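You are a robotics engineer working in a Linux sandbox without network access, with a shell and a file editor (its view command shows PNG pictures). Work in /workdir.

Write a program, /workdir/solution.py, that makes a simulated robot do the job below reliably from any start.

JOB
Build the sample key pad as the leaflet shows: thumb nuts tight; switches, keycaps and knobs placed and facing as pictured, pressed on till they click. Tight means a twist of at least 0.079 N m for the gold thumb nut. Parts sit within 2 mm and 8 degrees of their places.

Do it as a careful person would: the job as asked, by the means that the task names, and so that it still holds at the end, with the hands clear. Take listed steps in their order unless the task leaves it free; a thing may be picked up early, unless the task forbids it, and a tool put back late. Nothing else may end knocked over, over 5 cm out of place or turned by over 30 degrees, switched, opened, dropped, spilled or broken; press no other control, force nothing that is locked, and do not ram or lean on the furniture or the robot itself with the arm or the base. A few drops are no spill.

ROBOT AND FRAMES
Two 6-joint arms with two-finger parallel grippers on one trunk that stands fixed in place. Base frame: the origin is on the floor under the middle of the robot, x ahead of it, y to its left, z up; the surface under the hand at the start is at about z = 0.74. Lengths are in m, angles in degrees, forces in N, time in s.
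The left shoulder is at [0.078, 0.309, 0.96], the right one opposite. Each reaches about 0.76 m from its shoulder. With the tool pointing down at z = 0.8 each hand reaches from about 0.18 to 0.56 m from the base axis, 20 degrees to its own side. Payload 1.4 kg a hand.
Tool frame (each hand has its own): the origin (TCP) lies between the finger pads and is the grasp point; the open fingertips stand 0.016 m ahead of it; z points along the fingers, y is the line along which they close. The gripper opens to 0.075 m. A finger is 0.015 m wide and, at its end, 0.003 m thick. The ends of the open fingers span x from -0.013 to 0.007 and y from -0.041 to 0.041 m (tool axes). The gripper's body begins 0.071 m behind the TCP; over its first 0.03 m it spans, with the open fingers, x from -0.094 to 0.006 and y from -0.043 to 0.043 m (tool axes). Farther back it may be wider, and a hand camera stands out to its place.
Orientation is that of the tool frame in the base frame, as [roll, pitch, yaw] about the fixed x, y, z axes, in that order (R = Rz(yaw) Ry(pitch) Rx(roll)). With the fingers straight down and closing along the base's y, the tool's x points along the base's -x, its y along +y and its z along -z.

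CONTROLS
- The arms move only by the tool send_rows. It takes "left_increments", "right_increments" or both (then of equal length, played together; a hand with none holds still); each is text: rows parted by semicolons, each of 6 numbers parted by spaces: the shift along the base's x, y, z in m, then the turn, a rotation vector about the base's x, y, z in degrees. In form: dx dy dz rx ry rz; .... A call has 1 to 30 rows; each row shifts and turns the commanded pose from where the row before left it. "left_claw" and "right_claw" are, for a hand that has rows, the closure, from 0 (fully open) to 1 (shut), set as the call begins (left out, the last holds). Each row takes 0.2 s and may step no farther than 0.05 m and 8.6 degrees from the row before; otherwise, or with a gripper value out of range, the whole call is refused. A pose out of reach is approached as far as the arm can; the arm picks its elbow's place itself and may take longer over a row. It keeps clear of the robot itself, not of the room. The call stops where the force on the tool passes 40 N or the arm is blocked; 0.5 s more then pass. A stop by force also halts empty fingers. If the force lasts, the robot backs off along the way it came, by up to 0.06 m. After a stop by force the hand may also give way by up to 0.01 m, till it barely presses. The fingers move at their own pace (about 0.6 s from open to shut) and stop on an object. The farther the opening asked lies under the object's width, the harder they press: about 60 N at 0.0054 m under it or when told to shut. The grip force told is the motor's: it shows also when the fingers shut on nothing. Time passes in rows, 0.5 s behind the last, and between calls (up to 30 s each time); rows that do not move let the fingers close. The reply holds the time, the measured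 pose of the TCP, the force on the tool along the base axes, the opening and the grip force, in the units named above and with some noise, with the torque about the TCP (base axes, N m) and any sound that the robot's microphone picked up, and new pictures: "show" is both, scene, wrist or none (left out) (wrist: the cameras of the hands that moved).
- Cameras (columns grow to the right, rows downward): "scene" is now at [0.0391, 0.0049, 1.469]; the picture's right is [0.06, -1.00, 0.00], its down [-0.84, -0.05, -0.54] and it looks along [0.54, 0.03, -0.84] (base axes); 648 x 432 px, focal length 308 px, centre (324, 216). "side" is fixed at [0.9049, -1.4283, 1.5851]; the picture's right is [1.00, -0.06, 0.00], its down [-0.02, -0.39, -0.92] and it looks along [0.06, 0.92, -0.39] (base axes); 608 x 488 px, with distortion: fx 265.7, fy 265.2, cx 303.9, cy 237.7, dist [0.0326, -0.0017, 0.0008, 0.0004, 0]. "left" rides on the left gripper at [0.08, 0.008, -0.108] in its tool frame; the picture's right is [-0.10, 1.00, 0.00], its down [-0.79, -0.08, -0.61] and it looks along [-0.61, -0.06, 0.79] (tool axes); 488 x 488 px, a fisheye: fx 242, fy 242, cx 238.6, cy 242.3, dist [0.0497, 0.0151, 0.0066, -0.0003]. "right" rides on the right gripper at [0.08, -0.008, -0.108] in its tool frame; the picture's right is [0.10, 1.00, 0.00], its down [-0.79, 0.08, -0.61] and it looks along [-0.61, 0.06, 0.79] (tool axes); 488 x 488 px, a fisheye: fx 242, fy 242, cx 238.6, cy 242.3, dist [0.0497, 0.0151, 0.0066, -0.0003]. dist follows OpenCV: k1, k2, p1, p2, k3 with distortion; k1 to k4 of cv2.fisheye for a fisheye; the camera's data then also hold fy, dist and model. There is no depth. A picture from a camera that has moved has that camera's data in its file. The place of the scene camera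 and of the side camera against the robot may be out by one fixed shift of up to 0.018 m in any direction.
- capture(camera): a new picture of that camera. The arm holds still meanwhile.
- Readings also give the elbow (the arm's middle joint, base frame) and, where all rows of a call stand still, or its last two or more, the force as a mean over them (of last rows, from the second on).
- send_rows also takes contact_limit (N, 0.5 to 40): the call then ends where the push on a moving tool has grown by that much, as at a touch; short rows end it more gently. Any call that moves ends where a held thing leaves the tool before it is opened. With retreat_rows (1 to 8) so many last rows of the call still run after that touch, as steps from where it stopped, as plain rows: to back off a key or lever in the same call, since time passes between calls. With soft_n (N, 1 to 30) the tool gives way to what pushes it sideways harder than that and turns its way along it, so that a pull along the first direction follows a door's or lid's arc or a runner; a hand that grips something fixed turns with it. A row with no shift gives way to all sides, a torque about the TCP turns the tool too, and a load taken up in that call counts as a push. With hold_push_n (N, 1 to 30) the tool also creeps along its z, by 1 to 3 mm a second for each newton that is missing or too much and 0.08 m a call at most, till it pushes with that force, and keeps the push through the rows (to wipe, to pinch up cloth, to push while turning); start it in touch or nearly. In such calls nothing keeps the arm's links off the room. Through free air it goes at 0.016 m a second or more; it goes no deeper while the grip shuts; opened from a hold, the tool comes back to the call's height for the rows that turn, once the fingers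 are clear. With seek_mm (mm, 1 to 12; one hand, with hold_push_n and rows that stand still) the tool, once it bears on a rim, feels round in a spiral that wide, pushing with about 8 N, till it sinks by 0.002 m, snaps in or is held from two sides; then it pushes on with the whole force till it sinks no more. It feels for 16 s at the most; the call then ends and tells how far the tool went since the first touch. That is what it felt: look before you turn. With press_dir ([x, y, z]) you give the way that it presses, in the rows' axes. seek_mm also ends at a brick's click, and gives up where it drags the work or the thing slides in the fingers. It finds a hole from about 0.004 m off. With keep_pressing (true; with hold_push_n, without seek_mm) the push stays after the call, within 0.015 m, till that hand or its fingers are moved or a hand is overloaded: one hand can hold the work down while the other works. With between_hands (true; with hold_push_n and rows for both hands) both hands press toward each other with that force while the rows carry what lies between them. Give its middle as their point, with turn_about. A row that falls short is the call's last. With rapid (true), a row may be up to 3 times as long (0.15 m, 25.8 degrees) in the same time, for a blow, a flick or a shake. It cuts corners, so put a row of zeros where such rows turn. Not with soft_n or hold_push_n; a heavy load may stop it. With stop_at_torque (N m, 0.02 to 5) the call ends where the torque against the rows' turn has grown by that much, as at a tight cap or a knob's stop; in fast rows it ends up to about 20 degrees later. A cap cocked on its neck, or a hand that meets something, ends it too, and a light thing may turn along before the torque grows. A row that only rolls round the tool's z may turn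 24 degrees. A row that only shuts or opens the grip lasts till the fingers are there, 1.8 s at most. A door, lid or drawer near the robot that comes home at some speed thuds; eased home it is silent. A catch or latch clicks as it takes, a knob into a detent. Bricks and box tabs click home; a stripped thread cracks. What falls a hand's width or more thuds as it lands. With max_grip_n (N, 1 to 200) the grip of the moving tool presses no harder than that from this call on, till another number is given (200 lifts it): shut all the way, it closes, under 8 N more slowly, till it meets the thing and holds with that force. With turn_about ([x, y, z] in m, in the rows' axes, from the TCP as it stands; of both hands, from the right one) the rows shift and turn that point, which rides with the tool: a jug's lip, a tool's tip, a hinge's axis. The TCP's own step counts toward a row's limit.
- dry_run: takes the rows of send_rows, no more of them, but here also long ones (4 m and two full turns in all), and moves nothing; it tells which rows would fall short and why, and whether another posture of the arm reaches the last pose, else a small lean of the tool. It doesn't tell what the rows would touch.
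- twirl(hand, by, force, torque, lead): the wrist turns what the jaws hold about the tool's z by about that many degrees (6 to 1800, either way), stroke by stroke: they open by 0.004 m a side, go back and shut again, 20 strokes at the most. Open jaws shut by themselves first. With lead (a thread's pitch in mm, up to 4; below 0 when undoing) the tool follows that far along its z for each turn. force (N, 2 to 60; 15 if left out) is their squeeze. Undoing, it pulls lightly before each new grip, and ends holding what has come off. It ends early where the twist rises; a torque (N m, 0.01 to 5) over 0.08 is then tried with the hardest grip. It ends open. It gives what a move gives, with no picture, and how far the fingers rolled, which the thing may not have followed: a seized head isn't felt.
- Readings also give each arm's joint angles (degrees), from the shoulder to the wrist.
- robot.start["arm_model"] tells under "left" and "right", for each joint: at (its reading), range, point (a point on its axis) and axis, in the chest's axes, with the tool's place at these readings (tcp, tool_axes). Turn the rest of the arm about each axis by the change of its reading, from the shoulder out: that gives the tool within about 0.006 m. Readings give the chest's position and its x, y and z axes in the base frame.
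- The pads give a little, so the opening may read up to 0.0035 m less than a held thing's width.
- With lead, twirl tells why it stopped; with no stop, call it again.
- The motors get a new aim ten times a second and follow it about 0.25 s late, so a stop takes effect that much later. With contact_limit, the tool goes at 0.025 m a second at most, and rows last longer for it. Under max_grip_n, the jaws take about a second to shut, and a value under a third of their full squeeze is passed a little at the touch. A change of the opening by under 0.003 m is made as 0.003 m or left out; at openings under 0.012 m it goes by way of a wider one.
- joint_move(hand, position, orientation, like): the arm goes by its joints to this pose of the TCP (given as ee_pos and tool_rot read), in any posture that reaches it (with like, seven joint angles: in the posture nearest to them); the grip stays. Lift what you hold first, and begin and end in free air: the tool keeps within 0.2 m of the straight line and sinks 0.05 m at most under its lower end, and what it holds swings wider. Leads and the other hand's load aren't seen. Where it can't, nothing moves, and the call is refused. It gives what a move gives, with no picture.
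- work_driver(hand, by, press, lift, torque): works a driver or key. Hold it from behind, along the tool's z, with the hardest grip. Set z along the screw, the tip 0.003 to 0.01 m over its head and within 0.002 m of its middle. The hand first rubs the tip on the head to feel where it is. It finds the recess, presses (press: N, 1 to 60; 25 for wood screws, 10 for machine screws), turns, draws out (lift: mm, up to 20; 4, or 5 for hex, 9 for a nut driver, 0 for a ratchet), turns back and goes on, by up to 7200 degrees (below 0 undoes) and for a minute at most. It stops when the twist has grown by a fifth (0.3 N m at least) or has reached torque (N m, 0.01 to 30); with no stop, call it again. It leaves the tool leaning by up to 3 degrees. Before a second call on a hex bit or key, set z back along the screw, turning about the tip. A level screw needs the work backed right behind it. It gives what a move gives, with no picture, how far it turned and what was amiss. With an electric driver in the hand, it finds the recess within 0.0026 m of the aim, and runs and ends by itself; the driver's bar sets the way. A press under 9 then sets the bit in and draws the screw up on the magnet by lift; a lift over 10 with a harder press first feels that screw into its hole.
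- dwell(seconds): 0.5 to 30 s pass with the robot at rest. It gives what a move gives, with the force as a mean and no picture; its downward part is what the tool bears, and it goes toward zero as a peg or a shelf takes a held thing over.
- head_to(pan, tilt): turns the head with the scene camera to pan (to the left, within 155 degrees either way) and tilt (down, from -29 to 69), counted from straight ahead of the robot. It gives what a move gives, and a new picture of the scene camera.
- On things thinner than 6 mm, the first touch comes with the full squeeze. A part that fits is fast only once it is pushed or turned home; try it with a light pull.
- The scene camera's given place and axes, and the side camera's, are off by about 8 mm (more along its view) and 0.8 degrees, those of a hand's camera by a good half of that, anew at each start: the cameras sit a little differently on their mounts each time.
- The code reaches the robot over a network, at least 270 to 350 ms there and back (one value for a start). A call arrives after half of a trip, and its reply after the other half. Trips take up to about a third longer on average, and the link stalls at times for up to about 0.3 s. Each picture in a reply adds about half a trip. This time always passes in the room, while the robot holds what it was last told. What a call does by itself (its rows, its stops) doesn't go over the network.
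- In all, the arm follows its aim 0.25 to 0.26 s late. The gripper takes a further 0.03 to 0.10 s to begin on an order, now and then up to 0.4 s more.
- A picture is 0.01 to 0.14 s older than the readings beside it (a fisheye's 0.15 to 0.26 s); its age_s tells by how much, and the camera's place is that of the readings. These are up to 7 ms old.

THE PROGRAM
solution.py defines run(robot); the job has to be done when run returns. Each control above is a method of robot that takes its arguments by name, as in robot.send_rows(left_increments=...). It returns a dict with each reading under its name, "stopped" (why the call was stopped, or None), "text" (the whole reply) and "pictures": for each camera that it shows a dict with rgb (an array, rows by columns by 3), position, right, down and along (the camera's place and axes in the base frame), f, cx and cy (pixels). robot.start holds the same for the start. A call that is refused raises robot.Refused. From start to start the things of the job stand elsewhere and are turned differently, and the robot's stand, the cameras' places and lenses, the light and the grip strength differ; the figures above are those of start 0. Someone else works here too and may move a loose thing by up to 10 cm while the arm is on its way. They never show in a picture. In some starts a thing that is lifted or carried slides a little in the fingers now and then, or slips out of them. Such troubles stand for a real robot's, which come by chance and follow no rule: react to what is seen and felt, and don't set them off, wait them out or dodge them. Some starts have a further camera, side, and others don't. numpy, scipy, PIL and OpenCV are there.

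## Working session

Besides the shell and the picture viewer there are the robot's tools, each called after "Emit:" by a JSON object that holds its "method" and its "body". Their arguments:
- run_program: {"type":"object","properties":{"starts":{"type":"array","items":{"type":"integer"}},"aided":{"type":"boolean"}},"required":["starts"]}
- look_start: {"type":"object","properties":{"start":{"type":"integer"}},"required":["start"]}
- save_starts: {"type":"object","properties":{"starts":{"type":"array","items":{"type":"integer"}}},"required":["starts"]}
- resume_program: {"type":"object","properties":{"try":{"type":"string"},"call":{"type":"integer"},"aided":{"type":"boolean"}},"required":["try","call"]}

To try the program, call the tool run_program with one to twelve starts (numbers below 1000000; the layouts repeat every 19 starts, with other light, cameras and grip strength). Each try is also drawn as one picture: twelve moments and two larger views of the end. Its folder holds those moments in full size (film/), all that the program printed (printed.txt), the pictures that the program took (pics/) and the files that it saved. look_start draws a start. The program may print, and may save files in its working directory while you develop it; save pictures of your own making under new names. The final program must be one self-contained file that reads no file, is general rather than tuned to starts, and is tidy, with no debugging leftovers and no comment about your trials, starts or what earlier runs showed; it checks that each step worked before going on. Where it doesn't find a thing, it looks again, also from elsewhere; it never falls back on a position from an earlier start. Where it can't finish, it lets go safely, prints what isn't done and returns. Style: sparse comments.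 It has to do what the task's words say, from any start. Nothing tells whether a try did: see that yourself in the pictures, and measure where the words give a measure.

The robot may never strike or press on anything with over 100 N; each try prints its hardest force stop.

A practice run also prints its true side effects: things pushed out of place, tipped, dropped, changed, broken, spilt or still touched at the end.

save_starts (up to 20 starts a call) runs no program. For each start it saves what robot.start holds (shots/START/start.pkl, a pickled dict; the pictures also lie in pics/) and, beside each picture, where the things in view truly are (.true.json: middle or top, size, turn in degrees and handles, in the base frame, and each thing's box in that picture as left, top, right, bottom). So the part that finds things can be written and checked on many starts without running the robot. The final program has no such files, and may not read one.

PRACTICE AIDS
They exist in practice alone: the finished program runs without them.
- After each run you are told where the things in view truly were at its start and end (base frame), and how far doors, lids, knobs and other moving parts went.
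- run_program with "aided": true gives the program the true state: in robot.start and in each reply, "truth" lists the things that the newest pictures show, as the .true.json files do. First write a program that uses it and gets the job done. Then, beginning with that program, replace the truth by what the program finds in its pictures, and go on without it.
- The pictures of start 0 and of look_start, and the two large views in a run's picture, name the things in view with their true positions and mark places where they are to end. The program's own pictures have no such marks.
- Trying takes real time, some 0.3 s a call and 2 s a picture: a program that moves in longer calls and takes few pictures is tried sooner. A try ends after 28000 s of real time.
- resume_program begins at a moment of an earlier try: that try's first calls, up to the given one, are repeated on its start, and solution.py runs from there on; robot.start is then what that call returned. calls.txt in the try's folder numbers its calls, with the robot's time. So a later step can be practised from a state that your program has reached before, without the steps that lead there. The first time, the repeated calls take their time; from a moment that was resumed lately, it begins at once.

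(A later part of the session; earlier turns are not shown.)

```bash
cd /workdir; cat src/h_hands.py src/i_job.py
```

```text
# ---------------------------------------------------------------- picking up and putting down

ANCHORS = np.array([[.36, .24], [.36, -.24], [.41, 0], [.45, .15], [.45, -.15], [.3, .38], [.3, -.38]])
FEEL = .007  # how far from its believed height the fingertips feel for the floor
SIGHT = np.linspace([2, 0, 9], [80, 0, -108], 20)[2:17] * MM  # from a part in the fingers to the camera
SPOTS = GRID[40:200:4, 40:-100:4].reshape(-1, 2)


def room_map(blocked):
    """The distance of each cell from the nearest blocked one."""
    return cv2.distanceTransform((~blocked).astype(np.uint8), cv2.DIST_L2, 3) * CELL


def fingertip(T, width):
    """The height of the lowest corner of the open fingers."""
    return carry(T, list(product((-.0053, .0065), (-width / 2, width / 2), [TIP[2]])))[:, 2].min()


def rights(arm, G):
    """True if a tipped part in this grip can be stood up without the hand meeting the bench, else None."""
    return carry(G, BODY)[:, 2].min() > 0 or None


class Handler(Bench):
    """Gets things into a hand, by way of a free spot on the bench where one grip will not do."""

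    def __init__(self, robot):
        super().__init__(robot)
        self.reserved = np.zeros(GRID.shape[:2], bool)

    def clash_meter(self, thing, shut=False):
        """A function that tells how badly the hand, at the thing, runs into others or looks past them."""
        tops, points = self.heights(thing), hand_points(0 if shut else thing.opening)
        maps = [(TABLE + cv2.dilate(tops, disc(margin)), weight) for margin, weight in ((.002, 6), (.006, 1))]

        def clash(P):
            X, line = carry(P, points), carry(P, SIGHT)
            hiding = 0 if thing.long else np.clip(12 * (TABLE + 1.2 * tops[cells(line)] - line[:, 2]).max() / MM, 0, 150)
            return hiding + sum(weight * max(0, (level[cells(X)] - X[:, 2]).max() / MM) for level, weight in maps)
        return clash

    def holds(self, thing, T, clash, goal_for=None, rough=False):
        """(cost, arm, grip) for each way to grip the thing at T, or only those that suit a goal."""
        for (cost, G), arm in product(thing.grips(T, rough), self.ready):
            P = T @ G
            if goal_for and goal_for(arm, G) is None:
                continue
            q = arm.reaches(P, 5, rough)
            if q is not None and arm.reaches(lifted(P, .028), 2, rough) is not None:
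                cost += clash(P) + .5 * max(0, 25 - arm.slack(q)) + 1.5 * max(0, 50 - np.degrees(q[2]))
                if cost < 250:
                    yield cost + 60 * thing.misses(P), arm, G

    def landings(self, thing, tilt):
        """Free places on the bench for the thing with this tilt, turned every way; not always the same ones."""
        room = room_map((self.heights(thing) > 0) | self.reserved)
        used = sum(apart(SPOTS.T, p) < .03 for p in thing.stops[:-1])
        for yaw in range(0, 360, 15 if thing.long else 30):
            T = thing.lying(TABLE * UP, rz(yaw) @ ry(tilt))
            free = room[cells(SPOTS[:, None] + carry(T, thing.outline)[:, :2])].min(1)
            merits = np.minimum(free, .03) - .12 * np.linalg.norm(SPOTS - ANCHORS[:, None], axis=2) - .01 * used
            for k in set(np.where(free > .008, merits, -9).argmax(1)):
                if free[k] > .008:
                    yield (.03 - min(free[k], .03)) / MM, pose([*SPOTS[k], 0]) @ T

    def staging(self, thing, holds, clash, goal_for=None):
        """(arm, grip, place) to put the thing where a grip suits the goal, or at least to stand it up further."""
        now = holds[0][1].tool() @ holds[0][1].hold if thing.T is None else thing.T
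        tilt = tilt_of(now) if not thing.long and tilt_of(now) > LEANING else 0
        stages = list(product([r for r in thing.spec.rests if r < max(tilt - 40, 1)], (0, 12, 22) if tilt else [0]))
        best = np.inf, None, None, None
        stages += [(r, 0) for r in thing.spec.rests if r and (thing.T is None or tilt > 60 and r == thing.rest(tilt))]
        for rest, lean in stages:
            toll, later = lean + rest / 3 + 100 * (rest > max(tilt - 40, 1)), {}
            then = None if rest > 120 else rights if rest else None if tilt else goal_for
            landings = list(self.landings(thing, rest + lean)) if toll < best[0] else []
            for (cost, arm, G), (k, (tight, T)) in product(holds[:40], enumerate(landings)):
                P = T @ (G if arm.held else thing.squared(G))
                cost += toll + tight + 60 * apart(T[:3, 3], now[:3, 3])
                if cost + later.get(k, 0) > best[0] - 3 or not arm.may_reach(P):
                    continue
                cost += clash(P) + 60 * thing.misses(P)
                if cost > best[0] - 3 or arm.reaches(P, 8) is None or arm.reaches(lifted(P, .025)) is None:
                    continue
                if then and k not in later:
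                    there = thing.lying(carry(T, thing.middle) * [1, 1, 0] + TABLE * UP, T[:3, :3] @ ry(-lean))
                    later[k] = min((h[0] for h in islice(self.holds(thing, there, clash, then), 4)), default=np.inf)
                best = min(best, (cost + later.get(k, 0), arm, G, T), key=lambda b: b[0])
        return best

    def plan(self, thing, goal_for):
        """(arm, grip, place on the way or None) for the thing's next move; None if there is no proper one."""
        clash = self.clash_meter(thing)
        turns = [thing.T @ pose(R=rz(a)) for a in range(0, 360, thing.spec.period)]
        if thing.tipped and tilt_of(thing.T) > 165:  # on its head, it can be rolled over any of its sides
            thing.rests(min(turns[::1 + len(turns) // 12],
                            key=lambda T: min((h[0] for h in self.holds(thing, T, clash)), default=np.inf)))
        elif thing.tipped:
            thing.rests(min(turns, key=lambda T: T[2, 0]))
        holds = sorted(self.holds(thing, thing.T, clash), key=lambda h: h[0])
        direct = next((h for h in holds if goal_for and not thing.tipped and goal_for(*h[1:]) is not None), (np.inf,))
        if holds and direct[0] > holds[0][0] + 40:
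            staged = self.staging(thing, holds, clash, goal_for)
            if staged[0] + 30 < direct[0]:
                return staged[1:]
        return None if direct[0] == np.inf else (direct[1], direct[2], None)

    def fetch(self, thing, goal_for=None):
        """Get the thing into a hand so that goal_for(arm, grip) has a goal for it. Without that, only move it aside."""
        for attempt in range(12):
            if thing.T is None:
                self.search(thing)
            move = None if thing.wedged or attempt == 8 else self.plan(thing, goal_for)
            if move is None:
                thing.wedged = False
                if not (self.shove if thing.long else self.dislodge)(thing):
                    thing.T, thing.missed = None, []
                    raise Stuck('no hand can get at the ' + thing.name)
                continue
            arm, G, landing = move
            goal = goal_for(arm, G) if landing is None else None
            if self.pick(arm, thing, G, self.grip):
                if landing is None:
                    return arm, goal
                thing.stops.append(landing[:3, 3])
                self.put(arm, landing)
                if goal_for is None:
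                    return arm, landing
        raise Stuck('cannot get hold of the ' + thing.name)

    def shove(self, thing):
        """Push a long part, with shut fingers, to where it can be gripped. Returns whether there was a way to."""
        clash, shut, tops = self.clash_meter(thing), self.clash_meter(thing, True), self.heights(thing)
        T, moves = upright(thing.T), []
        for angle, far in product(range(0, 360, 90), (.04, .08, .12)):
            way = T[:3, :3] @ rz(angle)[:, 0]
            there, gap = pose(far * way) @ T, .012
            later = min((h[0] for h in self.holds(thing, there, clash)), default=np.inf)
            ahead = [carry(pose(s * far * way) @ T, thing.outline * [1, .5, 1]) for s in (.5, 1)]
            later += 150 * (tops[cells(np.array(ahead))] > 0).any() + 200 * far
            behind = T[:3, 3] - way * ((thing.corners @ rz(angle)[:, 0]).max() + gap + .006) - .002 * UP
            leans = product(range(0, 360, 30), (0, -15, 15, 30), (0, -14, 14))
            for arm, (heading, pitch, roll) in product(self.ready, leans) if later < 250 else []:
                R = facing(heading, pitch, roll)
                poses = [pose(behind + s * (gap + far) * way - R @ TIP, R) for s in np.linspace(0, 1, 5)]
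                if all(arm.reaches(P) is not None for P in poses[::4] + [lifted(P, .03) for P in poses[::4]]):
                    cost = later + max(map(shut, poses)) + .3 * (abs(pitch) + abs(roll))
                    moves.append((cost + 60 * thing.misses(poses[0]), arm, poses, there))
        if moves:
            _, arm, poses, there = min(moves, key=lambda m: m[0])
            thing.missed.append(poses[0])
            self.travel(arm, lifted(poses[0], .03), 0)
            arm.jaws(0)
            thing.T = None
            arm.go(poses[0], step=.004)
            arm.go(*poses[1:], lifted(poses[-1], .03), step=.006)
            self.search(thing, there[:3, 3])
        return bool(moves)

    def dislodge(self, thing):
        """Pinch a small part any way that the hand fits and leave it in the open. Returns whether there was a way to."""
        clash, foot, moves = self.clash_meter(thing), thing.foot, []
        holds = sorted(self.holds(thing, thing.T, clash, rough=True), key=lambda h: h[0])
        for (cost, arm, G), (tight, T) in product(holds[:10], self.landings(thing, 0)):
            shift = upright(T) @ pose(-foot)
            P, far = shift @ thing.T @ G, apart(T[:3, 3], foot)
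            if far > .04 and arm.reaches(P, 8) is not None and arm.reaches(lifted(P, .025)) is not None:
                moves.append((cost + tight + clash(P) + 60 * far, arm, G, shift))
        if not moves:
            return False
        _, arm, G, shift = min(moves, key=lambda m: m[0])
        if self.pick(arm, thing, G, self.pinch):
            P = shift @ arm.tool()
            thing.T = None
            arm.go(lifted(arm.tool(), .022), step=.008)
            self.travel(arm, lifted(P, .018))
            arm.go(lifted(P, -.002), step=.004)
            arm.jaws(thing.opening + .006)
            arm.go(lifted(P, .026), step=.008)
            self.search(thing, carry(shift, foot))
        return True

    def pinch(self, arm, thing, G):
        arm.jaws(0, 15)
        return arm.width > .006

    def pick(self, arm, thing, G, grip):
        """Returns whether the thing is in the hand; if not, where it lies has been seen anew."""
        planned = thing.T
        opening = thing.opening + .006 * (not close(G, thing.squared(G), 9, 5))
        thing.missed.append(planned @ G)
        self.travel(arm, thing.raised(planned @ G, .026), opening)
        thing.missed.pop()
        if not self.confirm(arm, thing):
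            thing.decoys += [thing.place] * any(apart(thing.place, M[:3, 3]) < .01 for M in thing.missed)
            thing.missed.append(thing.T)
            self.search(thing, thing.place)
            return False
        if not close(planned, thing.T, 8, 8):
            return False
        aim, floor = np.zeros(3), TABLE if thing.long else None
        thing.missed.append(thing.T @ G)
        for attempt in range(6):
            P = thing.T @ G
            sink = 0 if floor else fingertip(P, opening) - thing.floor + FEEL
            narrow = thing.long and attempt > 1  # a finger may be standing on something beside it
            gap = (thing.spec.width + (8 if attempt < 4 else 4)) * MM if narrow else None
            arm.go(thing.raised(P, .012), pose(aim) @ lifted(P, -sink), step=.004, claw=gap)
            if not floor and fingertip(arm.tool(), opening) < thing.floor + FEEL + .002 * attempt:
                floor = fingertip(arm.tool(), opening)
                thing.T = lifted(thing.T, floor - thing.floor)
            view = arm.snap()
            fit = self.see(view, thing, spread(3, .3, 2, .4) if sink else spread(1.5, .3, 2, .7))
            if fit.count > 25:
                if fit.quality < .3:
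                    break
                thing.T = thing.seen(view, fit, floor)
            miss = carry(thing.T @ G, TIP) - carry(arm.tool(), TIP)
            thing.wedged = thing.long and attempt > 0 and miss[2] < -.007
            if thing.wedged:
                break
            leeway = .1 * attempt + (.4 * min(len(thing.missed), 6) if narrow and attempt > 3 else 0)
            if floor and np.abs(miss / MM / [2.5, 2.5, 1.4]).max() < 1 + leeway:
                if grip(arm, thing, G):
                    thing.missed.pop()
                    return True
                break
            aim += .4 * (carry(P, TIP) - carry(arm.tool(), TIP)).clip(-.003, .003) * [1, 1, not sink]
        arm.jaws(opening)
        arm.go(thing.raised(P, .026), step=.008)
        return False

    def grip(self, arm, thing, G):
        """Shut the fingers, which centre and square the thing, and lift it."""
        error = offset(np.eye(4), inv(arm.tool()) @ thing.T @ G) * [1, 0, 1, 0, 1, 0]
        arm.jaws(0)
        if not -3.5 < arm.width / MM - thing.spec.width < 1.5:
            return False
        self.heights()
        away = thing.raised(arm.tool(), .022)
        arm.held, thing.T, thing.floor = thing, None, TABLE
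        arm.hold = arm.taken = nudge(np.eye(4), error) @ inv(thing.squared(G))
        arm.go(away, step=.008)
        self.see_held(arm.snap())
        return True

    def see_held(self, view):
        """See how the thing sits in the fingers now. Returns its solids in the camera's frame."""
        arm, thing = view.arm, view.arm.held
        if arm.dropped():
            raise Stuck('the %s slipped out' % thing.name)
        tilt = 3 if thing.spec.period == 90 else .3  # the fingers hide what would tell the tilt of a round part
        sigmas = (spread(1.5, 1.5), spread(4, 6)) if thing.long else \
            (spread(1.2, tilt / 4, 1.5, .4), spread(2.5, tilt, 3, 1))
        fit, slid = (view.locate(thing.shape, arm.grip @ arm.taken, sigma, view.hand) for sigma in sigmas)
        if slid.quality > max(fit.quality + .1, .33) and slid.count > .8 * fit.count:
            arm.hold = arm.taken = thing.aligned(inv(arm.grip) @ slid.T, arm.hold)
        elif fit.quality > .33:
            arm.hold = thing.aligned(inv(arm.grip) @ fit.T, arm.hold)
        return moved(thing.shape.solids, arm.grip @ arm.hold)

    def let_go(self, arm):
        thing, arm.held = arm.held, None
        arm.relax()
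        arm.jaws(thing.opening)
        arm.go(lifted(arm.tool(), .026), step=.008)

    def put(self, arm, T, leeway=.006):
        thing = arm.held
        self.travel(arm, lifted(T @ inv(arm.hold), .018))
        self.see_held(arm.snap())
        arm.go(lifted(T @ inv(arm.hold), .008), lifted(T @ inv(arm.hold), -.005), step=.004)
        there = arm.tool() @ arm.hold
< truncated lines 276-404 >
...+ .8 * abs(yaw) + sum(100 if t.long else 30 for t in blockers)
            if outline[:, 0].min() > .282:
                best.append((cost + 2e4 * max(0, .012 - room[cells(outline)].min()), T, blockers))
        return min(best, key=lambda b: b[0])[1:]

    def place_base(self):
        if self.base.T is None:
            self.search(self.base)
        views = None
        for _ in range(14):
            site, blockers = self.site()
            self.reserved = footprint(carry(site, self.base.corners), .02)
            if blockers:
                self.fetch(min(blockers, key=lambda t: not t.long))
            elif views is None:
                points = carry(site, [[-.045, 0, 0], [.045, 0, 0]])
                views = [v for p, swing in zip(points, (-40, 40)) for v in self.look(self.spotter(p), p, swing, 0, .21)]
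                self.census(views, self.reserved)
            else:
                break
        else:
            raise Stuck('cannot clear a place for the base')

        def goal_for(arm, G):
            return next((T for T in (site, site @ pose(R=rz(180)))
                         if all(arm.reaches(lifted(T @ G, dz)) is not None for dz in (0, .03))), None)
        self.put(*self.fetch(self.base, goal_for))
        if apart(self.base.place, site[:3, 3]) > .015:
            raise Stuck('the base is not where it was put')
        self.home = self.base.T

    def goal_finder(self, thing, seat):
        """A function that gives the seat, turned if the part allows, to which an arm can bring it with a grip."""
        seats, known = [seat @ pose(R=rz(a)) for a in range(0, 360, max(thing.symmetry, 15))], {}

        def suits(arm, S):
            P = self.base.T @ S
            if thing.kind == 'nut':
                bearing = arm.bearing(P[:3, 3])
                if abs(wrap(yaw_of(P) + 180 - bearing - SWING)) > 7.6:
                    return False
                poses = [pose(P[:3, 3], facing(bearing + a)) for a in np.linspace(-SWING, SWING, 9)]
            elif thing.long or abs(S[0, 1]) < .1:
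                poses = [P]
            else:
                return False
            key = arm, tuple(P.round(2).ravel())
            if key not in known:
                postures = (arm.reaches(T, 4) for T in poses + [lifted(P, .03)])
                known[key] = all(q is not None and q[2] > BENT for q in postures) and \
                    (not thing.long or self.beside(arm, P, 4))
            return known[key]

        def goal_for(arm, G):
            if G[2, 2] > -(.8 if thing.long else .99):
                return None
            return next((S for S in seats if suits(arm, S @ G)), None)
        return goal_for

    def beside(self, arm, P, margin):
        """Tool poses within reach, raised and to either side of P, from which a long part does not hide the base."""
        poses = [pose(self.base.T[:3, :3] @ [0, y, .026]) @ P for y in (-.045, .045)]
        return [T for T in poses if arm.reaches(T, margin) is not None]

    def see_pad(self, view, blockers, prior=None):
        """A fit of the base with all that is on it, or None."""
        T, sigma = (upright(self.base.T), spread(3, .3, 1.5, 1.5)) if prior is None else (prior, spread(1, .2, .7, .05))
        sigma[3] /= 6  # so narrow a thing shows little of its roll
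        fit = view.locate(self.base.shape, inv(view.eye) @ T, sigma, view.hand + blockers)
        return fit if fit.quality > .38 else None

    def sight(self, arm, seat, rim=None):
        """Where the seat is, from a picture that also shows the part in the hand.

        A part that rests on a rim of known height (mm) tells by how much the pictures misjudge heights.
        """
        kind = arm.held.kind
        for _ in range(4):
            view = arm.snap()
            blockers = self.see_held(view)
            fit = self.see_pad(view, blockers)
            if fit:
                last, self.base.T = self.base.T, view.eye @ fit.T
                if close(last, self.base.T, 4, 2):
                    break
        else:
            self.search(self.base, self.base.place)
            raise Stuck('the base has been moved')
        seen = self.landing(arm, self.base.T @ seat)[1]
        if rim is not None and abs(rim - seen) < DOUBT:
            self.misjudged = seen - rim
        if self.misjudged:
            ray = carry(self.base.T, seat[:3, 3]) - view.eye[:3, 3]
            felt = pose(ray / ray[2] * self.misjudged * MM) @ self.base.T
            fit = self.see_pad(view, blockers, felt) or Fit(inv(view.eye) @ felt)
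        layer = dict(nut=self.base, knob=self.board).get(kind, self.plate)
        T = fit.T
        if self.plate.seat is not None:
            at = np.eye(4) if layer is self.base else layer.seat
            others = [s for t in self.long + self.small if t is not layer and t.seat is not None
                      for s in moved(t.shape.solids, T @ t.seat)]
            fit = view.refine(SHAPES[layer.kind], T @ at, T @ at, spread(.5, .02, .3, .02), view.hand + blockers + others)
            T = fit.T @ inv(at) if fit.quality > .4 else T
        target = view.eye @ T @ seat
        return lifted(target, (self.landing(arm, target)[1] - seen + self.misjudged) * MM)

    def run_up(self, arm, T):
        """Tool poses that bring the part down to T rolling, so that the sideways joints come to rest alike each time."""
        roll = turn(rz(arm.bearing(T[:3, 3]))[:, 0] * np.radians(2))
        return pose(T[:3, 3] + .005 * UP, roll @ T[:3, :3]) @ inv(arm.hold), T @ inv(arm.hold)

    def peck(self, arm, target, shift, rim, depth=11):
        """Come down on the target, shifted (mm, mm, degrees). Returns how far off it the part stops, and how high."""
        T = target @ pose([shift[0] * MM, shift[1] * MM, rim * MM], rz(shift[2]))
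        P, now = T @ inv(arm.hold), arm.tool()
        arm.go(lifted(now, max(0, P[2, 3] + .006 - now[2, 3])), *self.run_up(arm, lifted(T, .004)),
               lifted(P, -depth * MM), step=.0035)
        if arm.dropped() and not self.clicked:
            raise Stuck('the %s slipped out' % arm.held.name)
        return self.landing(arm, target)

    def landing(self, arm, target):
        d = offset(target, arm.tool() @ arm.hold)
        return np.r_[d[:2] / MM, np.degrees(d[5])], d[2] / MM

    def thread(self, arm, seat):
        """Lower the board or the plate over both studs."""
        mate = MATES[arm.held.kind]
        rim, hole, bias = mate.rim - mate.home, Hole(mate.play, STUDS[1]), np.zeros(3)
        for attempt in range(16):
            if attempt % 8 == 0:
                P = self.base.T @ seat @ inv(arm.hold)
                sides = self.beside(arm, P, 1) or [lifted(P, .026)]
                side = min(sides, key=lambda T: T[:3, 0] @ T[:3, 3]) @ arm.hold
                arm.go(lifted(arm.tool(), .015 * bool(attempt)), step=.008)
                self.travel(arm, lifted(side, .005) @ inv(arm.hold))
                arm.go(*self.run_up(arm, side), step=.0035)
                target = self.sight(arm, seat)
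                arm.go(target @ pose([0, 0, (rim + 12) * MM]) @ inv(arm.hold), step=.01)
            aim = hole.likeliest()
            landed, height = self.peck(arm, target, aim + bias, rim, 7)
            if height < rim - 2.5:
                arm.go(lifted(arm.tool(), -(min(height, 9) + 8) * MM), step=.004)
                self.see_held(arm.snap())
                if np.abs(carry(inv(target) @ arm.tool() @ arm.hold, np.outer(STUDS, [MM, 0, 0]))[:, 2]).max() < .005:
                    return self.let_go(arm)
            hole.not_at(landed)
            bias += .5 * (aim - landed).clip(-2, 2)
        raise Stuck('the %s does not go over the studs' % arm.held.name)

    def entries(self, arm, seat):
        """Feel for the seat with a small part. Yields the seat's pose each time that the part has sunk in or clicked."""
        kind = arm.held.kind
        mate, axes = MATES[kind], inv(seat)[:3, :3]
        rim, hole, bias = mate.rim - mate.home, Hole(mate.play, 0), np.zeros(3)
        shy = axes[:, 0] * (kind == 'cap')  # away from the cap before it
        self.travel(arm, self.base.T @ seat @ pose([0, 0, (rim + 14) * MM]) @ inv(arm.hold))
        target, level = self.sight(arm, seat), False
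        for attempt in range(20):
            aim = hole.likeliest() + .3 * shy if level else axes[:, 1] * mate.aside + 1.8 * shy
            landed, height = self.peck(arm, target, aim + bias, rim)
            if not self.clicked and height > rim - (2 if level else DOUBT):
                bias[:2] = (bias + (.5 if level else .3) * (aim - landed).clip(-2, 2))[:2].clip(-3, 3)
                if kind != 'nut' and np.hypot(*landed[:2]) < 1.5 and height < rim + .5:
                    arm.press(target[:3, 3], 11)
                target = self.sight(arm, seat, None if level else rim)
                landed, height = self.landing(arm, target)
            if self.clicked or height < rim - 1.5:
                yield target
            elif height > rim + 2:
                bias += .6 * shy
            if level:
                hole.not_at(landed * [1, 1, 0])
            level = attempt % 8 < 7 and height < rim + 1.8 and (level or np.hypot(*landed[:2]) > 2.5)
        raise Stuck('the %s does not go in' % arm.held.name)

    def bear_down(self, arm, point, forces):
        for force in forces:
            if not self.clicked:
                arm.press(point, force)
                if arm.stopped:
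                    break

    def press_on(self, arm, seat):
        """Press the part in with the grip and, if the fingertips meet the plate before it clicks, from above."""
        thing, mate, x = arm.held, MATES[arm.held.kind], seat[0, 3]
        for target in self.entries(arm, seat):
            self.bear_down(arm, target[:3, 3], (11, 18, 24))
            if self.clicked:
                break
            arm.press(target[:3, 3], 5)
            landed, height = self.landing(arm, self.sight(arm, seat))
            if height < mate.rim - mate.home - 1.5 and np.hypot(*landed[:2]) < 2:
                break
        R, top = arm.tool()[:3, :3], carry(arm.tool() @ arm.hold, thing.corners[:, 2].max() * UP)
        self.buttons[x] = arm, inv(self.base.T) @ pose(top - R @ TIP, R)
        self.let_go(arm)
        for key in [x] + sorted(self.buttons, key=lambda key: abs(key - x)) + [x]:
            if not self.clicked:
                self.push(*self.buttons[key])
        if not self.clicked:
            if self.misfit(arm, thing, seat) is not None:
                self.search(thing, top * [1, 1, 0] + TABLE * UP)
                raise Stuck('the %s has come off' % thing.name)
            self.flaws.append('the %s has not clicked' % thing.name)
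        self.snapped = self.clicks

    def push(self, arm, button):
        """Press on the top of a fitted part with shut fingers."""
        P = self.base.T @ button
        self.travel(arm, lifted(P, .014), 0)
        arm.jaws(0)
        arm.go(lifted(P, -.007), step=.0035)
        self.bear_down(arm, carry(P, TIP), (18, 24, 29, 33))
        arm.relax()
        arm.go(lifted(P, .018), step=.008)

    def caught(self, arm, seat):
        """Whether the nut has taken the thread: under a light pull it stays down, or brings the pad up with it."""
        low = arm.tool()
        arm.go(lifted(low, .007), step=.004)
        if (arm.tool() - low)[2, 3] < .0035:
            return True
        arm.go(lifted(low, .016), step=.004)
        view, x = arm.snap(), seat[0, 3]
        raised = pose([-x, 0, 0], turn([0, -(arm.tool() - low)[2, 3] / (2 * x), 0])) @ pose([x, 0, 0])
        left, taken = (view.locate(self.base.shape, inv(view.eye) @ self.base.T @ T, spread(2, 1), view.hand).quality
                       for T in (np.eye(4), raised))
        return taken > max(left, .3)

    def screw_on(self, arm, seat):
        nut = arm.held
        for _ in self.entries(arm, seat):
            start = arm.tool()
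            axis = (start @ arm.hold)[:3, 3]
            lead = wrap(yaw_of(start) + 180 - arm.bearing(axis))
            first, last = min(0, SWING - lead), -SWING - lead
            arm.spin(start, axis, 0, last, 3, 8)
            if self.caught(arm, seat):
                break
            self.travel(arm, lifted(start, .015))
        arm.send([arm.solve(pose(axis, rz(last)) @ pose(-axis) @ start, arm.q)] * 2)
        start = start @ pose([(inv(start) @ [*axis, 1])[0] + .001, 0, 0])  # the nut in the middle of the pads
        arm.held = None
        for stroke in range(1, 3 * STROKES):
            arm.spin(start, axis, last, first, 0, 20, 2, claw=nut.opening + .002, rapid=True)
            turned = self.tighten(arm, start, axis, first) if stroke >= STROKES else first
            if turned is None:
                break
            arm.spin(start, axis, turned, last, 0, 16, 5, claw=0, max_grip_n=8, rapid=True)
            if arm.stopped or arm.width < .009:
                arm.jaws(nut.opening + .012)
                arm.go(pose(axis, rz(last)) @ pose(-axis) @ start, step=.004)
        else:
            self.flaws.append('a nut is not tight')
        arm.held = nut
        self.let_go(arm)

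    def tighten(self, arm, start, axis, angle):
        """Turn the nut a little at a time with a hard grip. Returns None once it is tight, else the angle reached."""
        arm.jaws(0)
        twists = [0]
        for _ in range(10):
            arm.spin(start, axis, angle, angle - 4, 0, 2)
            angle -= 4
            twists.append(abs(arm.command[5] - arm.q[5]) * STIFFNESS[5] - WRIST_FRICTION)
            if np.mean(twists[-2:]) > 2.5 * TIGHT:
                return None
        return None if np.mean(sorted(twists)[-2:]) > 2 * TIGHT else angle

    def misfit(self, arm, thing, seat):
        """None if the thing is seen to sit on its seat, else its likeliest pose."""
        whole = Shape().add(self.base.shape).add(thing.shape, seat)
        for attempt in range(3):
            view = next(iter(self.look(arm, self.base.place, 70 * (-1) ** attempt, 0, .2)), None) if attempt else None
            view = view or arm.snap()
            T = inv(view.eye) @ upright(self.base.T)
            T = view.locate(whole, T, spread(2, .3, 1, 1.5), view.hand).T @ seat
            sigma = spread(2, 2) if thing.long else spread(1, 2, 3, 1)
            fit = view.locate(thing.shape, T, sigma, view.hand + moved(self.base.shape.solids, T @ inv(seat)))
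            score = fit.quality if thing.long else thing.judge(view, Fit(fit.T, count=fit.count, quality=fit.quality)) + .15
            if score > .5 and close(T, fit.T, 3.5, 2.5 if thing.long else 7):
                return None
        return view.eye @ fit.T

    def finish(self):
        """Leave nothing in the hands, and the hands clear."""
        for tidy in (self.recover, self.recover, self.recover, lambda: [self.park(arm) for arm in self.arms]):
            try:
                tidy()
            except Exception as trouble:
                self.report(trouble)
```

```bash
cd /workdir; cat src/f_plan.py src/f_things.py
```

```text
# ---------------------------------------------------------------- the bench from above

CELL = 2 * MM
BENCH = np.array([[.16, -.56], [.78, .7]])
GRID = np.stack(np.meshgrid(*(np.arange(a, b, CELL) for a, b in BENCH.T), indexing='ij'), -1)
LEAFLET = .65  # beyond this, what is white may be the upright leaflet
LENGTHS = dict(base=(190, 50, 9), board=(186, 44, 2), plate=(188, 46, 4))
# Against the bench: log brightness, log red over green, log blue over green.
TINTS = dict(red=(-1., .97, -.01), brown=(-.8, .44, -.19), blue=(-.6, -.27, .51), yellow=(-.16, .3, -.87),
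             white=(0, .12, .04), green=(-.28, -.57, -.36), orange=(-.5, .63, -.5), grey=(-.26, .08, .1),
             gold=(-.3, .25, -.48), silver=(-.05, .08, .09))
NEUTRAL = np.float32([.12, .06])


def disc(radius):
    n = 2 * int(round(radius / CELL)) + 1
    return cv2.getStructuringElement(cv2.MORPH_ELLIPSE, (n, n))


def cells(points):
    """The grid indices under points."""
    i = ((points[..., :2] - BENCH[0]) / CELL).round().astype(int).clip(0, np.array(GRID.shape[:2]) - 1)
    return i[..., 0], i[..., 1]


def grid_hull(points):
    return cv2.convexHull(np.c_[cells(points)[::-1]].astype(np.int32))


def footprint(points, margin):
    mask = cv2.fillConvexPoly(np.zeros(GRID.shape[:2], np.uint8), grid_hull(points), 1)
    return cv2.dilate(mask, disc(margin)) > 0


def tint(colour):
    r, g, b = np.moveaxis(np.log(np.maximum(colour, 1e-3)), -1, 0)
    return np.stack([g, r - g, b - g], -1)


def unlike(tints, colour):
    """The squared distance from a colour, in spreads. Glare pales a colour but keeps its hue."""
    mean = np.float32(TINTS[colour])
    d, strength = tints - mean, np.linalg.norm(mean[1:] - NEUTRAL)
    a, b = (mean[1:] - NEUTRAL) / strength
    return (d[..., 0] / .35) ** 2 + ((a * d[..., 1] + b * d[..., 2]) / (.2 * strength + .03)) ** 2 + \
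        ((b * d[..., 1] - a * d[..., 2]) / (.09 * strength + .03)) ** 2


def is_bare(tints):
    return (np.abs(tints[..., 0]) < .6) & (np.hypot(tints[..., 1], tints[..., 2]) < .06)


def is_black(tints):
    return tints[..., 0] < -.65


def covered(view, solids, margin=4):
    """The pixels that these solids cover."""
    mask = np.zeros(view.rgb.shape[:2], np.uint8)
    for _, _, V in solids:
        V = V[::1 + len(V) // 20]
        a, b = np.triu_indices(len(V), 1)
        P = (V[a] + np.linspace(0, 1, 9)[:, None, None] * (V[b] - V[a])).reshape(-1, 3)
        P = P[unit(P)[:, 2] > .3]
        if len(P):
            cv2.fillConvexPoly(mask, cv2.convexHull(view.project(P).round().astype(np.int32)), 1)
    return cv2.dilate(mask, np.ones((2 * margin + 1,) * 2, np.uint8))


class Plan:
    """A picture laid flat on the bench, its colours counted in units of the bench's own."""

    def __init__(self, view, height=5 * MM, masked=()):
        self.view, self.eye, self.level = view, view.eye, TABLE + height
        self.mask = covered(view, view.hand) | covered(view, masked, 2)
        uv, self.seen = self.pixels(self.level)
        rgb = view.sample(smoothed(view), uv)
        self.bench = np.median(rgb[self.seen], 0) if self.seen.any() else np.float32([130] * 3)
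        self.colour = rgb / self.bench
        self.tints = tint(self.colour)

    def pixels(self, level):
        X = carry(inv(self.eye), np.dstack([GRID, np.full(GRID.shape[:2], level)])).astype(np.float32)
        uv = self.view.project(X)
        steep = np.linalg.norm(X, axis=2) < 2.1 * (self.eye[2, 3] - level)
        return uv, steep & self.view.inside(uv) & (self.view.sample(self.mask, uv, cv2.INTER_NEAREST) == 0)

    def coloured(self, *kinds):
        """The cells that have the colours of these long parts."""
        r, g, b = self.colour.transpose(2, 0, 1)
        masks = dict(base=(r > 1.6 * g) & (r > 2.2 * b) & (r > .6), board=(b > 1.2 * g) & (b > 1.22 * r),
                     plate=(g < .62) & (r < 1.5 * b) & (b < 1.5 * r) & (b > .9 * g))
        return np.uint8(np.any([masks[kind] for kind in kinds], 0) & self.seen)

    def patches(self, *kinds):
        mask = cv2.morphologyEx(self.coloured(*kinds), cv2.MORPH_CLOSE, disc(8 * MM))
        mask = cv2.morphologyEx(mask, cv2.MORPH_OPEN, disc(12 * MM))
        count, labels = cv2.connectedComponents(mask | cv2.dilate(mask, disc(16 * MM)) & ~self.seen)
        return [GRID[(labels == k) & (mask > 0)].astype(np.float32) for k in range(1, count)]

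    def long_parts(self, *kinds):
        """Rough poses in the camera's frame of the patches that also have the size of the first."""
        length, width, top = np.array(LENGTHS[kinds[0]]) * MM
        for patch in self.patches(*kinds):
            centre, size, angle = cv2.minAreaRect(patch)
            scale = length / (max(size) + CELL)
            if .8 < scale < 1.2 and .7 < min(size) * scale / width < 1.4:
                middle = self.eye[:3, 3] + scale * (np.r_[centre, self.level] - self.eye[:3, 3])
                for half in (0, 180):
                    yield inv(self.eye) @ pose(middle - top * UP, rz(angle + half + 90 * (size[1] > size[0])))

    def slabs(self, *kinds):
        """Rough poses of the rectangles of the first one's size that their colours fill best, whatever they touch."""
        length, width, top = np.array(LENGTHS[kinds[0]]) * MM
        mask, size = np.float32(self.coloured(*kinds)), np.array([length, width]) / CELL
        steps, found = np.stack(np.meshgrid(*[np.arange(-.16, .16, CELL)] * 2), -1), []
        for patch, yaw in product([p for p in self.patches(*kinds) if len(p) > 1200], range(0, 180, 3)):
            points = patch.mean(0) + steps @ rz(yaw)[:2, :2].T
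            inner, outer = (cv2.blur(mask[cells(points)], tuple((size + rim).astype(int))) for rim in (0, 6))
            score = inner - .75 * outer
            if points.reshape(-1, 2)[score.argmax(), 0] < LEAFLET:
                found.append((score.max(), np.r_[points.reshape(-1, 2)[score.argmax()], self.level - top], yaw))
        while found:
            _, middle, yaw = max(found, key=lambda f: f[0])
            found = [f for f in found if apart(f[1], middle) > .06]
            for half in (0, 180):
                yield inv(self.eye) @ pose(middle, rz(yaw + half))

    def blobs(self, colour, anywhere, black=False):
        """The strength and the place of each small spot of this colour; unless anywhere, only near bare bench."""
        mask = ((unlike(self.tints, colour) < 8) & self.seen).astype(np.float32)
        if black:
            mask = np.maximum(mask, cv2.dilate(mask, disc(.014)) * is_black(self.tints) * self.seen)
        score = cv2.GaussianBlur(mask, (0, 0), 2.5) - cv2.GaussianBlur(mask, (0, 0), 8)
        peaks = (score > .3) & (score == cv2.dilate(score, np.ones((13, 13), np.uint8)))
        bare = cv2.blur((is_bare(self.tints) & self.seen).astype(np.float32), (35, 35))
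        peaks &= bare >= np.where(GRID[..., 0] > LEAFLET + .05, .4, 0 if anywhere else .1)
        return zip(score[peaks], GRID[peaks])

    def carve(self, tops, parts):
        """Lower the map of heights wherever the picture shows, through the air, the bench or what is low on it."""
        t = tint(smoothed(self.view) / self.bench)
        bare, low = (cv2.erode(cv2.medianBlur(mask.astype(np.uint8), 5), np.ones((3, 3), np.uint8)) for mask in (
            is_bare(t), is_bare(t) | (unlike(t, 'white') < 16) | covered(self.view, parts, 2)))
        for height in (0, .006, .012, .018, .032, .055):
            uv, seen = self.pixels(TABLE + height)
            free = self.view.sample(bare, uv, cv2.INTER_NEAREST) > 0
            if height > .015:
                ahead = (GRID[..., 0] - self.eye[0, 3]) * height / (self.eye[2, 3] - TABLE - height)
                free |= (self.view.sample(low, uv, cv2.INTER_NEAREST) > 0) & (GRID[..., 0] + ahead < LEAFLET)
            tops[free & seen] = np.minimum(tops[free & seen], height)


@lru_cache(4)
def bench_colour(view):
    return Plan(view).bench


# ---------------------------------------------------------------- the parts

ARROW = np.array([[0, -3.4], [1, 0], [0, 3.4]])
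SYMBOLS = dict(white=[ARROW * [-4.5, 1] + [x, 0] for x in (0, 4.3)], green=[ARROW * [6.8, 1] - [2.9, 0]],
               orange=[square(2.5, 6.8, x) for x in (-1.95, 1.95)],
               grey=[ARROW * [5.9, 1] - [3.6, 0], square(2, 6.8, 2.7)])
SWITCHES, CAPS = ('red', 'brown', 'blue', 'yellow'), ('white', 'green', 'orange', 'grey')
FACE = np.stack(np.meshgrid(*[np.linspace(-5.5, 5.5, 23)] * 2), -1)
PATCH = np.array(list(product(np.arange(-17, 17.1, 1.1), repeat=2))) * MM
# In mm: the heights of its middle, of the fingertips on it and of its top, and its width where it is gripped.
# In degrees: the turn between grips, and the tilts at which it can lie. In N: its weight.
Kind = namedtuple('Kind', 'middle tips top width period rests weight')
KINDS = dict(base=Kind(7, 2.5, DECK, 50, 180, [0], 5.7), board=Kind(5, 2.2, BOARD_THICK, 12, 90, [0], .3),
             plate=Kind(3, .5, PLATE_THICK, 46, 180, [0], .6), nut=Kind(7.5, .8, 13.8, 13.5, 15, [0, 90, 180], 0),
             switch=Kind(7.5, 5.5, 10.8, 15.4, 90, [0, 76, 90, 145], 0),
             cap=Kind(5.5, .8, 10.5, 18, 90, [0, 90, 180], 0), knob=Kind(8, .8, 16, 18, 15, [0, 90, 180], 0))
GRIP_SPOTS = dict(base=(0, -20, 20), board=SHAFTS, plate=(0, -20, 20, -40, 40))
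LEANING, TILTS = 10, (22, 45, 70, 92, 115, 140, 160, 180)


def upright(T, z=TABLE):
    return pose([T[0, 3], T[1, 3], z], rz(yaw_of(T)))


def colours(view, T, points):
    """The picture's colours at points of a thing (mm), and whether the hand leaves each in sight."""
    X = carry(T, np.asarray(points, float) * MM)
    uv = view.project(X)
    shown = view.inside(uv) & ~hidden(view.hand, X, MM)
    return view.sample(smoothed(view), uv[:, None])[:, 0], shown


def patch(view, middle):
    """A grid of points across the line of sight about this one, their tints, and whether each is in sight."""
    across = unit(np.cross(middle, [0, 1, 0]))
    X = middle + PATCH @ [across, np.cross(unit(middle), across)]
    c, shown = colours(view, np.eye(4), X / MM)
    return X, tint(c / bench_colour(view)), shown


def label_side(view, T):
    """Above zero if the base's white label shows where this pose has it, below if it shows opposite."""
    spots = np.array([[x, -22, DECK] for x in range(-72, -25, 4)])
    (a, seen_a), (b, seen_b) = (colours(view, T, spots * [s, s, 1]) for s in (1, -1))
    white = [np.median(c[s, 2] / c[s, 0]) > .6 if s.sum() > 2 else None for c, s in ((a, seen_a), (b, seen_b))]
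    return sum(sign * (2 * w - 1) for sign, w in zip((1, -1), white) if w is not None)


def symbol(colour):
    image = np.zeros((89, 89), np.float32)
    for outline in SYMBOLS[colour]:
        cv2.fillConvexPoly(image, (outline * 8 + 44).round().astype(np.int32), -1 if colour == 'white' else 1)
    return cv2.GaussianBlur(image, (0, 0), 5)[::4, ::4].ravel()


class Thing:
    """A part. T is where it lies (None if unknown or in a hand), on a floor; seat is its place on the base, once fitted."""

    def __init__(self, kind, colour=None):
        self.kind, self.colour, self.name = kind, colour, (colour + ' ' if colour else '') + kind
        self.shape, self.spec, self.long = SHAPES[kind], KINDS[kind], kind in LENGTHS
        self.corners, self.middle = self.shape.corners(), self.spec.middle * MM * UP
        self.outline = self.shape.points[::7 if self.long else 12]
        self.opening = (self.spec.width + (16 if self.spec.width > 20 else 12)) * MM
        self.symmetry = 180 if colour == 'orange' else dict(switch=90, nut=1, knob=1).get(kind, 360)
        self.T = self.mark = self.seat = None
        self.floor, self.missed, self.decoys, self.stops, self.wedged = TABLE, [], [], [], False

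    @property
    def place(self):
        return carry(self.T, self.middle)

    @property
    def foot(self):
        return np.r_[self.place[:2], self.floor]

    @property
    def tipped(self):
        return not self.long and tilt_of(self.T) > LEANING

    def rests(self, T):
        self.T = T
        if self.kind in ('board', 'plate') or self.tipped or self.floor > TABLE:
            self.mark = Landmark(T, LOOSE)
        else:
            self.mark = Landmark(upright(T), FLAT if self.long else STANDING)

    def misses(self, P):
        """How often the hand has had trouble with it in this pose."""
        return sum(close(P, M, 8, 10) for M in self.missed)

    def rest(self, tilt):
        """The tilt at which it comes to lie if let go at this one."""
        return min(self.spec.rests, key=lambda rest: abs(rest - tilt))

    def lying(self, point, R):
        """The pose with this turn in which it lies at the point."""
        return pose(point - [*(R @ self.middle)[:2], (self.corners @ R[2]).min()], R)

    def aligned(self, T, like):
        """Of the poses in which it looks the same as at T, the one nearest to like."""
        return T @ pose(R=rz(-round(yaw_of(inv(like) @ T) / self.symmetry) * self.symmetry))

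    def seen(self, view, fit, floor=None):
        """Its pose by a fit. A picture hardly tells how far off a small part is, but that lies on its floor."""
        if self.T is not None and self.T[:3, 2] @ (view.eye @ fit.T)[:3, 2] > .9:
            fit.T = self.aligned(fit.T, inv(view.eye) @ self.T)
        T = view.eye @ fit.T
        ray = unit(carry(T, self.middle) - view.eye[:3, 3])
        low = (floor or self.floor) - carry(T, self.corners)[:, 2].min()
        return T if self.long else pose(ray * low * ray[2] / (ray[2] ** 2 + .06)) @ T

    def regions(self, view, T):
        """The tints that show on its body, on a switch's foot and stem, and round about it."""
        X, tints, shown = patch(view, carry(T, self.middle))
        solids = moved(self.shape.solids, T)
        core, exact, grown, wide = (depths(solids, X, grow * MM) for grow in (-.7, 0, 1, 3.5))
        body = int(self.kind == 'switch')
        masks = [core[k] < np.delete(grown, k, 0).min(0, initial=9) for k in (body, 0)]
        masks += [exact.argmin(0) > 1, (grown.min(0) > 9) & (wide.min(0) < 9)]
        own = masks[0] | masks[1]
        telling = shown & (view.sample(view.burnt, view.project(X)[:, None], cv2.INTER_NEAREST)[:, 0] == 0)
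        return [tints[mask & telling] for mask in masks] if shown[own].sum() > .5 * own.sum() else None

    def centred(self, view, point):
        """The place on the floor under the middle of what shows near the point in its colour, or black."""
        eye = view.eye
        for _ in range(2):
            X, tints, shown = patch(view, carry(inv(eye), point + self.middle))
            own = (unlike(tints, self.colour) < 10) | is_black(tints) & (self.kind == 'switch')
            own &= shown & (np.hypot(*PATCH.T) < .014)
            if own.any():
                ray = eye[:3, :3] @ X[own].mean(0)
                point = eye[:3, 3] + ray * (point[2] + self.middle[2] - eye[2, 3]) / ray[2] - self.middle
        return point

    def judge(self, view, fit):
        """How well a fit bears out this small part. Turns a keycap's fit the way its symbol points."""
        regions = self.regions(view, fit.T)
        if regions is None or fit.count < 20:
            return 0
        body, foot, stem, around = regions
        if self.kind == 'switch' and self.T is not None and tilt_of(self.T) > 120:  # it may show only its black foot
            body = np.vstack([body] + [TINTS[self.colour]] * 8)
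        if len(body) < 8:
            return 0
        alike = (unlike(around, self.colour) < 9) & (np.hypot(*(around - np.median(body, 0))[:, 1:].T) < .05)
        score = fit.quality + .05 - .5 * (unlike(body, self.colour) > 10).mean() - .5 * alike.sum() / (len(alike) + 1)
        tilt = tilt_of(view.eye @ fit.T)
        score -= .04 * (tilt > LEANING) + np.clip(.01 * (abs(tilt - self.rest(tilt)) - 8), 0, .06)
        if self.kind == 'switch':
            black = is_black(foot) & (unlike(foot, self.colour) > 10)
            contrast = 1 - 3 * is_black(around).sum() / (len(around) + 1) * (self.floor == TABLE)
            score += .1 * min(1, black.sum() / 100) * contrast - .4 * (~black).sum() / (len(foot) + 20)
            pale = np.hypot(*(stem[:, 1:] - NEUTRAL).T) < .75 * np.median(np.hypot(*(body[:, 1:] - NEUTRAL).T))
            return score + .2 * (pale.sum() + 2) / (len(stem) + 4) - .1
        toward = unit(inv(fit.T)[:3, 3])[2]
        if abs(toward) < .42:
            return score - .04
        face = np.dstack([FACE, np.full((23, 23), self.spec.top * (toward > 0))]).reshape(-1, 3)
        c, shown = colours(view, fit.T, face * ([1, 1, 1] if self.kind == 'cap' else [.7, .7, 1]))
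        if shown.mean() < .8:
            return 0
        light = np.log(c[:, 2] + 6)
        if toward < 0:  # the socket in its underside shows dark
            light = np.log(c.sum(1))
            return score + np.clip(np.median(light) - light[np.hypot(*face[:, :2].T) < 2.1].mean() - .2, -.2, .05)
        if self.kind != 'cap':
            return score + .1 - min(.5, 2.5 * light[shown].std())
        turns = [np.rot90(np.arange(23 * 23).reshape(23, 23), -k).ravel() for k in range(4)]
        match = [np.corrcoef(light[shown], symbol(self.colour)[i][shown])[0, 1]
                 for i in turns[:2 if self.colour == 'orange' else 4]]
        fit.T = fit.T @ pose(R=rz(90 * np.argmax(match) * (tilt <= LEANING)))
        return score + .8 * (np.nan_to_num(max(match)) - .8)

    def identify(self, view, point, tilts):
        """The score and the fit of this small part near the point, however it is turned."""
        fits, eye = [], inv(view.eye)
        point = self.centred(view, point) if any(tilts) else point
        for tilt in tilts:
            sigma = spread(3, 8) if tilt else spread(3, .3, 8, 1.5)
            for yaw in range(0, 360, 20) if tilt % 180 else range(0, self.spec.period, 23):
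                T = eye @ self.lying(point, rz(yaw) @ ry(tilt))
                fit = view.locate(self.shape, T, sigma, view.hand, 1 if tilt else 2)
                if (tilt_of(view.eye @ fit.T) > LEANING) == bool(tilt) or not fits:
                    fits.append((self.judge(view, fit), fit))
        return max(fits, key=lambda f: f[0])

    def grips(self, T, rough=False):
        """The tool poses, in its own frame, in which to grip it when it lies at T; each with a cost.

        Rough ones come from every side, and leave open how it will sit in the fingers.
        """
        tipped = not self.long and tilt_of(T) > LEANING
        middle, level = self.middle if self.long else .0075 * UP, np.eye(4)
        if tipped:
            place = carry(T, self.middle)
            middle = (place - carry(T, self.corners).min(0)) * UP
            level = inv(T) @ pose(place - middle, rz(yaw_of(T @ pose(R=rz(90))) - 90))
        spots, wide = GRIP_SPOTS.get(self.kind, [0]), self.spec.width > 20
        headings = range(0, 360, 15 if rough else 180 if tipped else self.spec.period)
        twists = (0, -15, 15, -30, 30) if self.kind in ('switch', 'cap') and not (tipped or rough) else [0]
        rolls = (0, -7, 7) if wide else [0]
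        for x, heading, pitch, roll in product(spots, headings, (0, 15, 30, 42, 49, 53, -15, -30), rolls):
            for twist in twists if pitch > 40 else [0]:
                R = facing(heading + twist, pitch, roll)
                low = (self.spec.tips if self.long or not (pitch or tipped) else .8) * MM
                low -= min(R[2, 0] * corner for corner in (4.5 * MM, -7.3 * MM))
                tip = middle + [x * MM, 0, 0] + R[:, 2] * (low - middle[2]) / R[2, 2]
                cost = .3 * abs(pitch) + 4 * max(0, pitch - 44) + .5 * abs(x - spots[0]) + 4 * abs(roll) + abs(twist)
                yield cost, level @ pose(tip - R @ TIP, R)

    def squared(self, G):
        """The grip G once the shutting fingers have turned the part square to them."""
        across = G[:3, 1]
        askew = np.cross(across, np.sign(across) * (np.arange(3) == np.abs(across).argmax())) * (self.spec.period == 90)
        R = turn(unit(askew) * np.arcsin(np.linalg.norm(askew)))
        return pose(self.middle - R @ self.middle, R) @ G

    def raised(self, P, height):
        """The tool pose P, drawn back off it."""
        return pose(height * (self.T[:3, 2] if self.long else UP)) @ P
```

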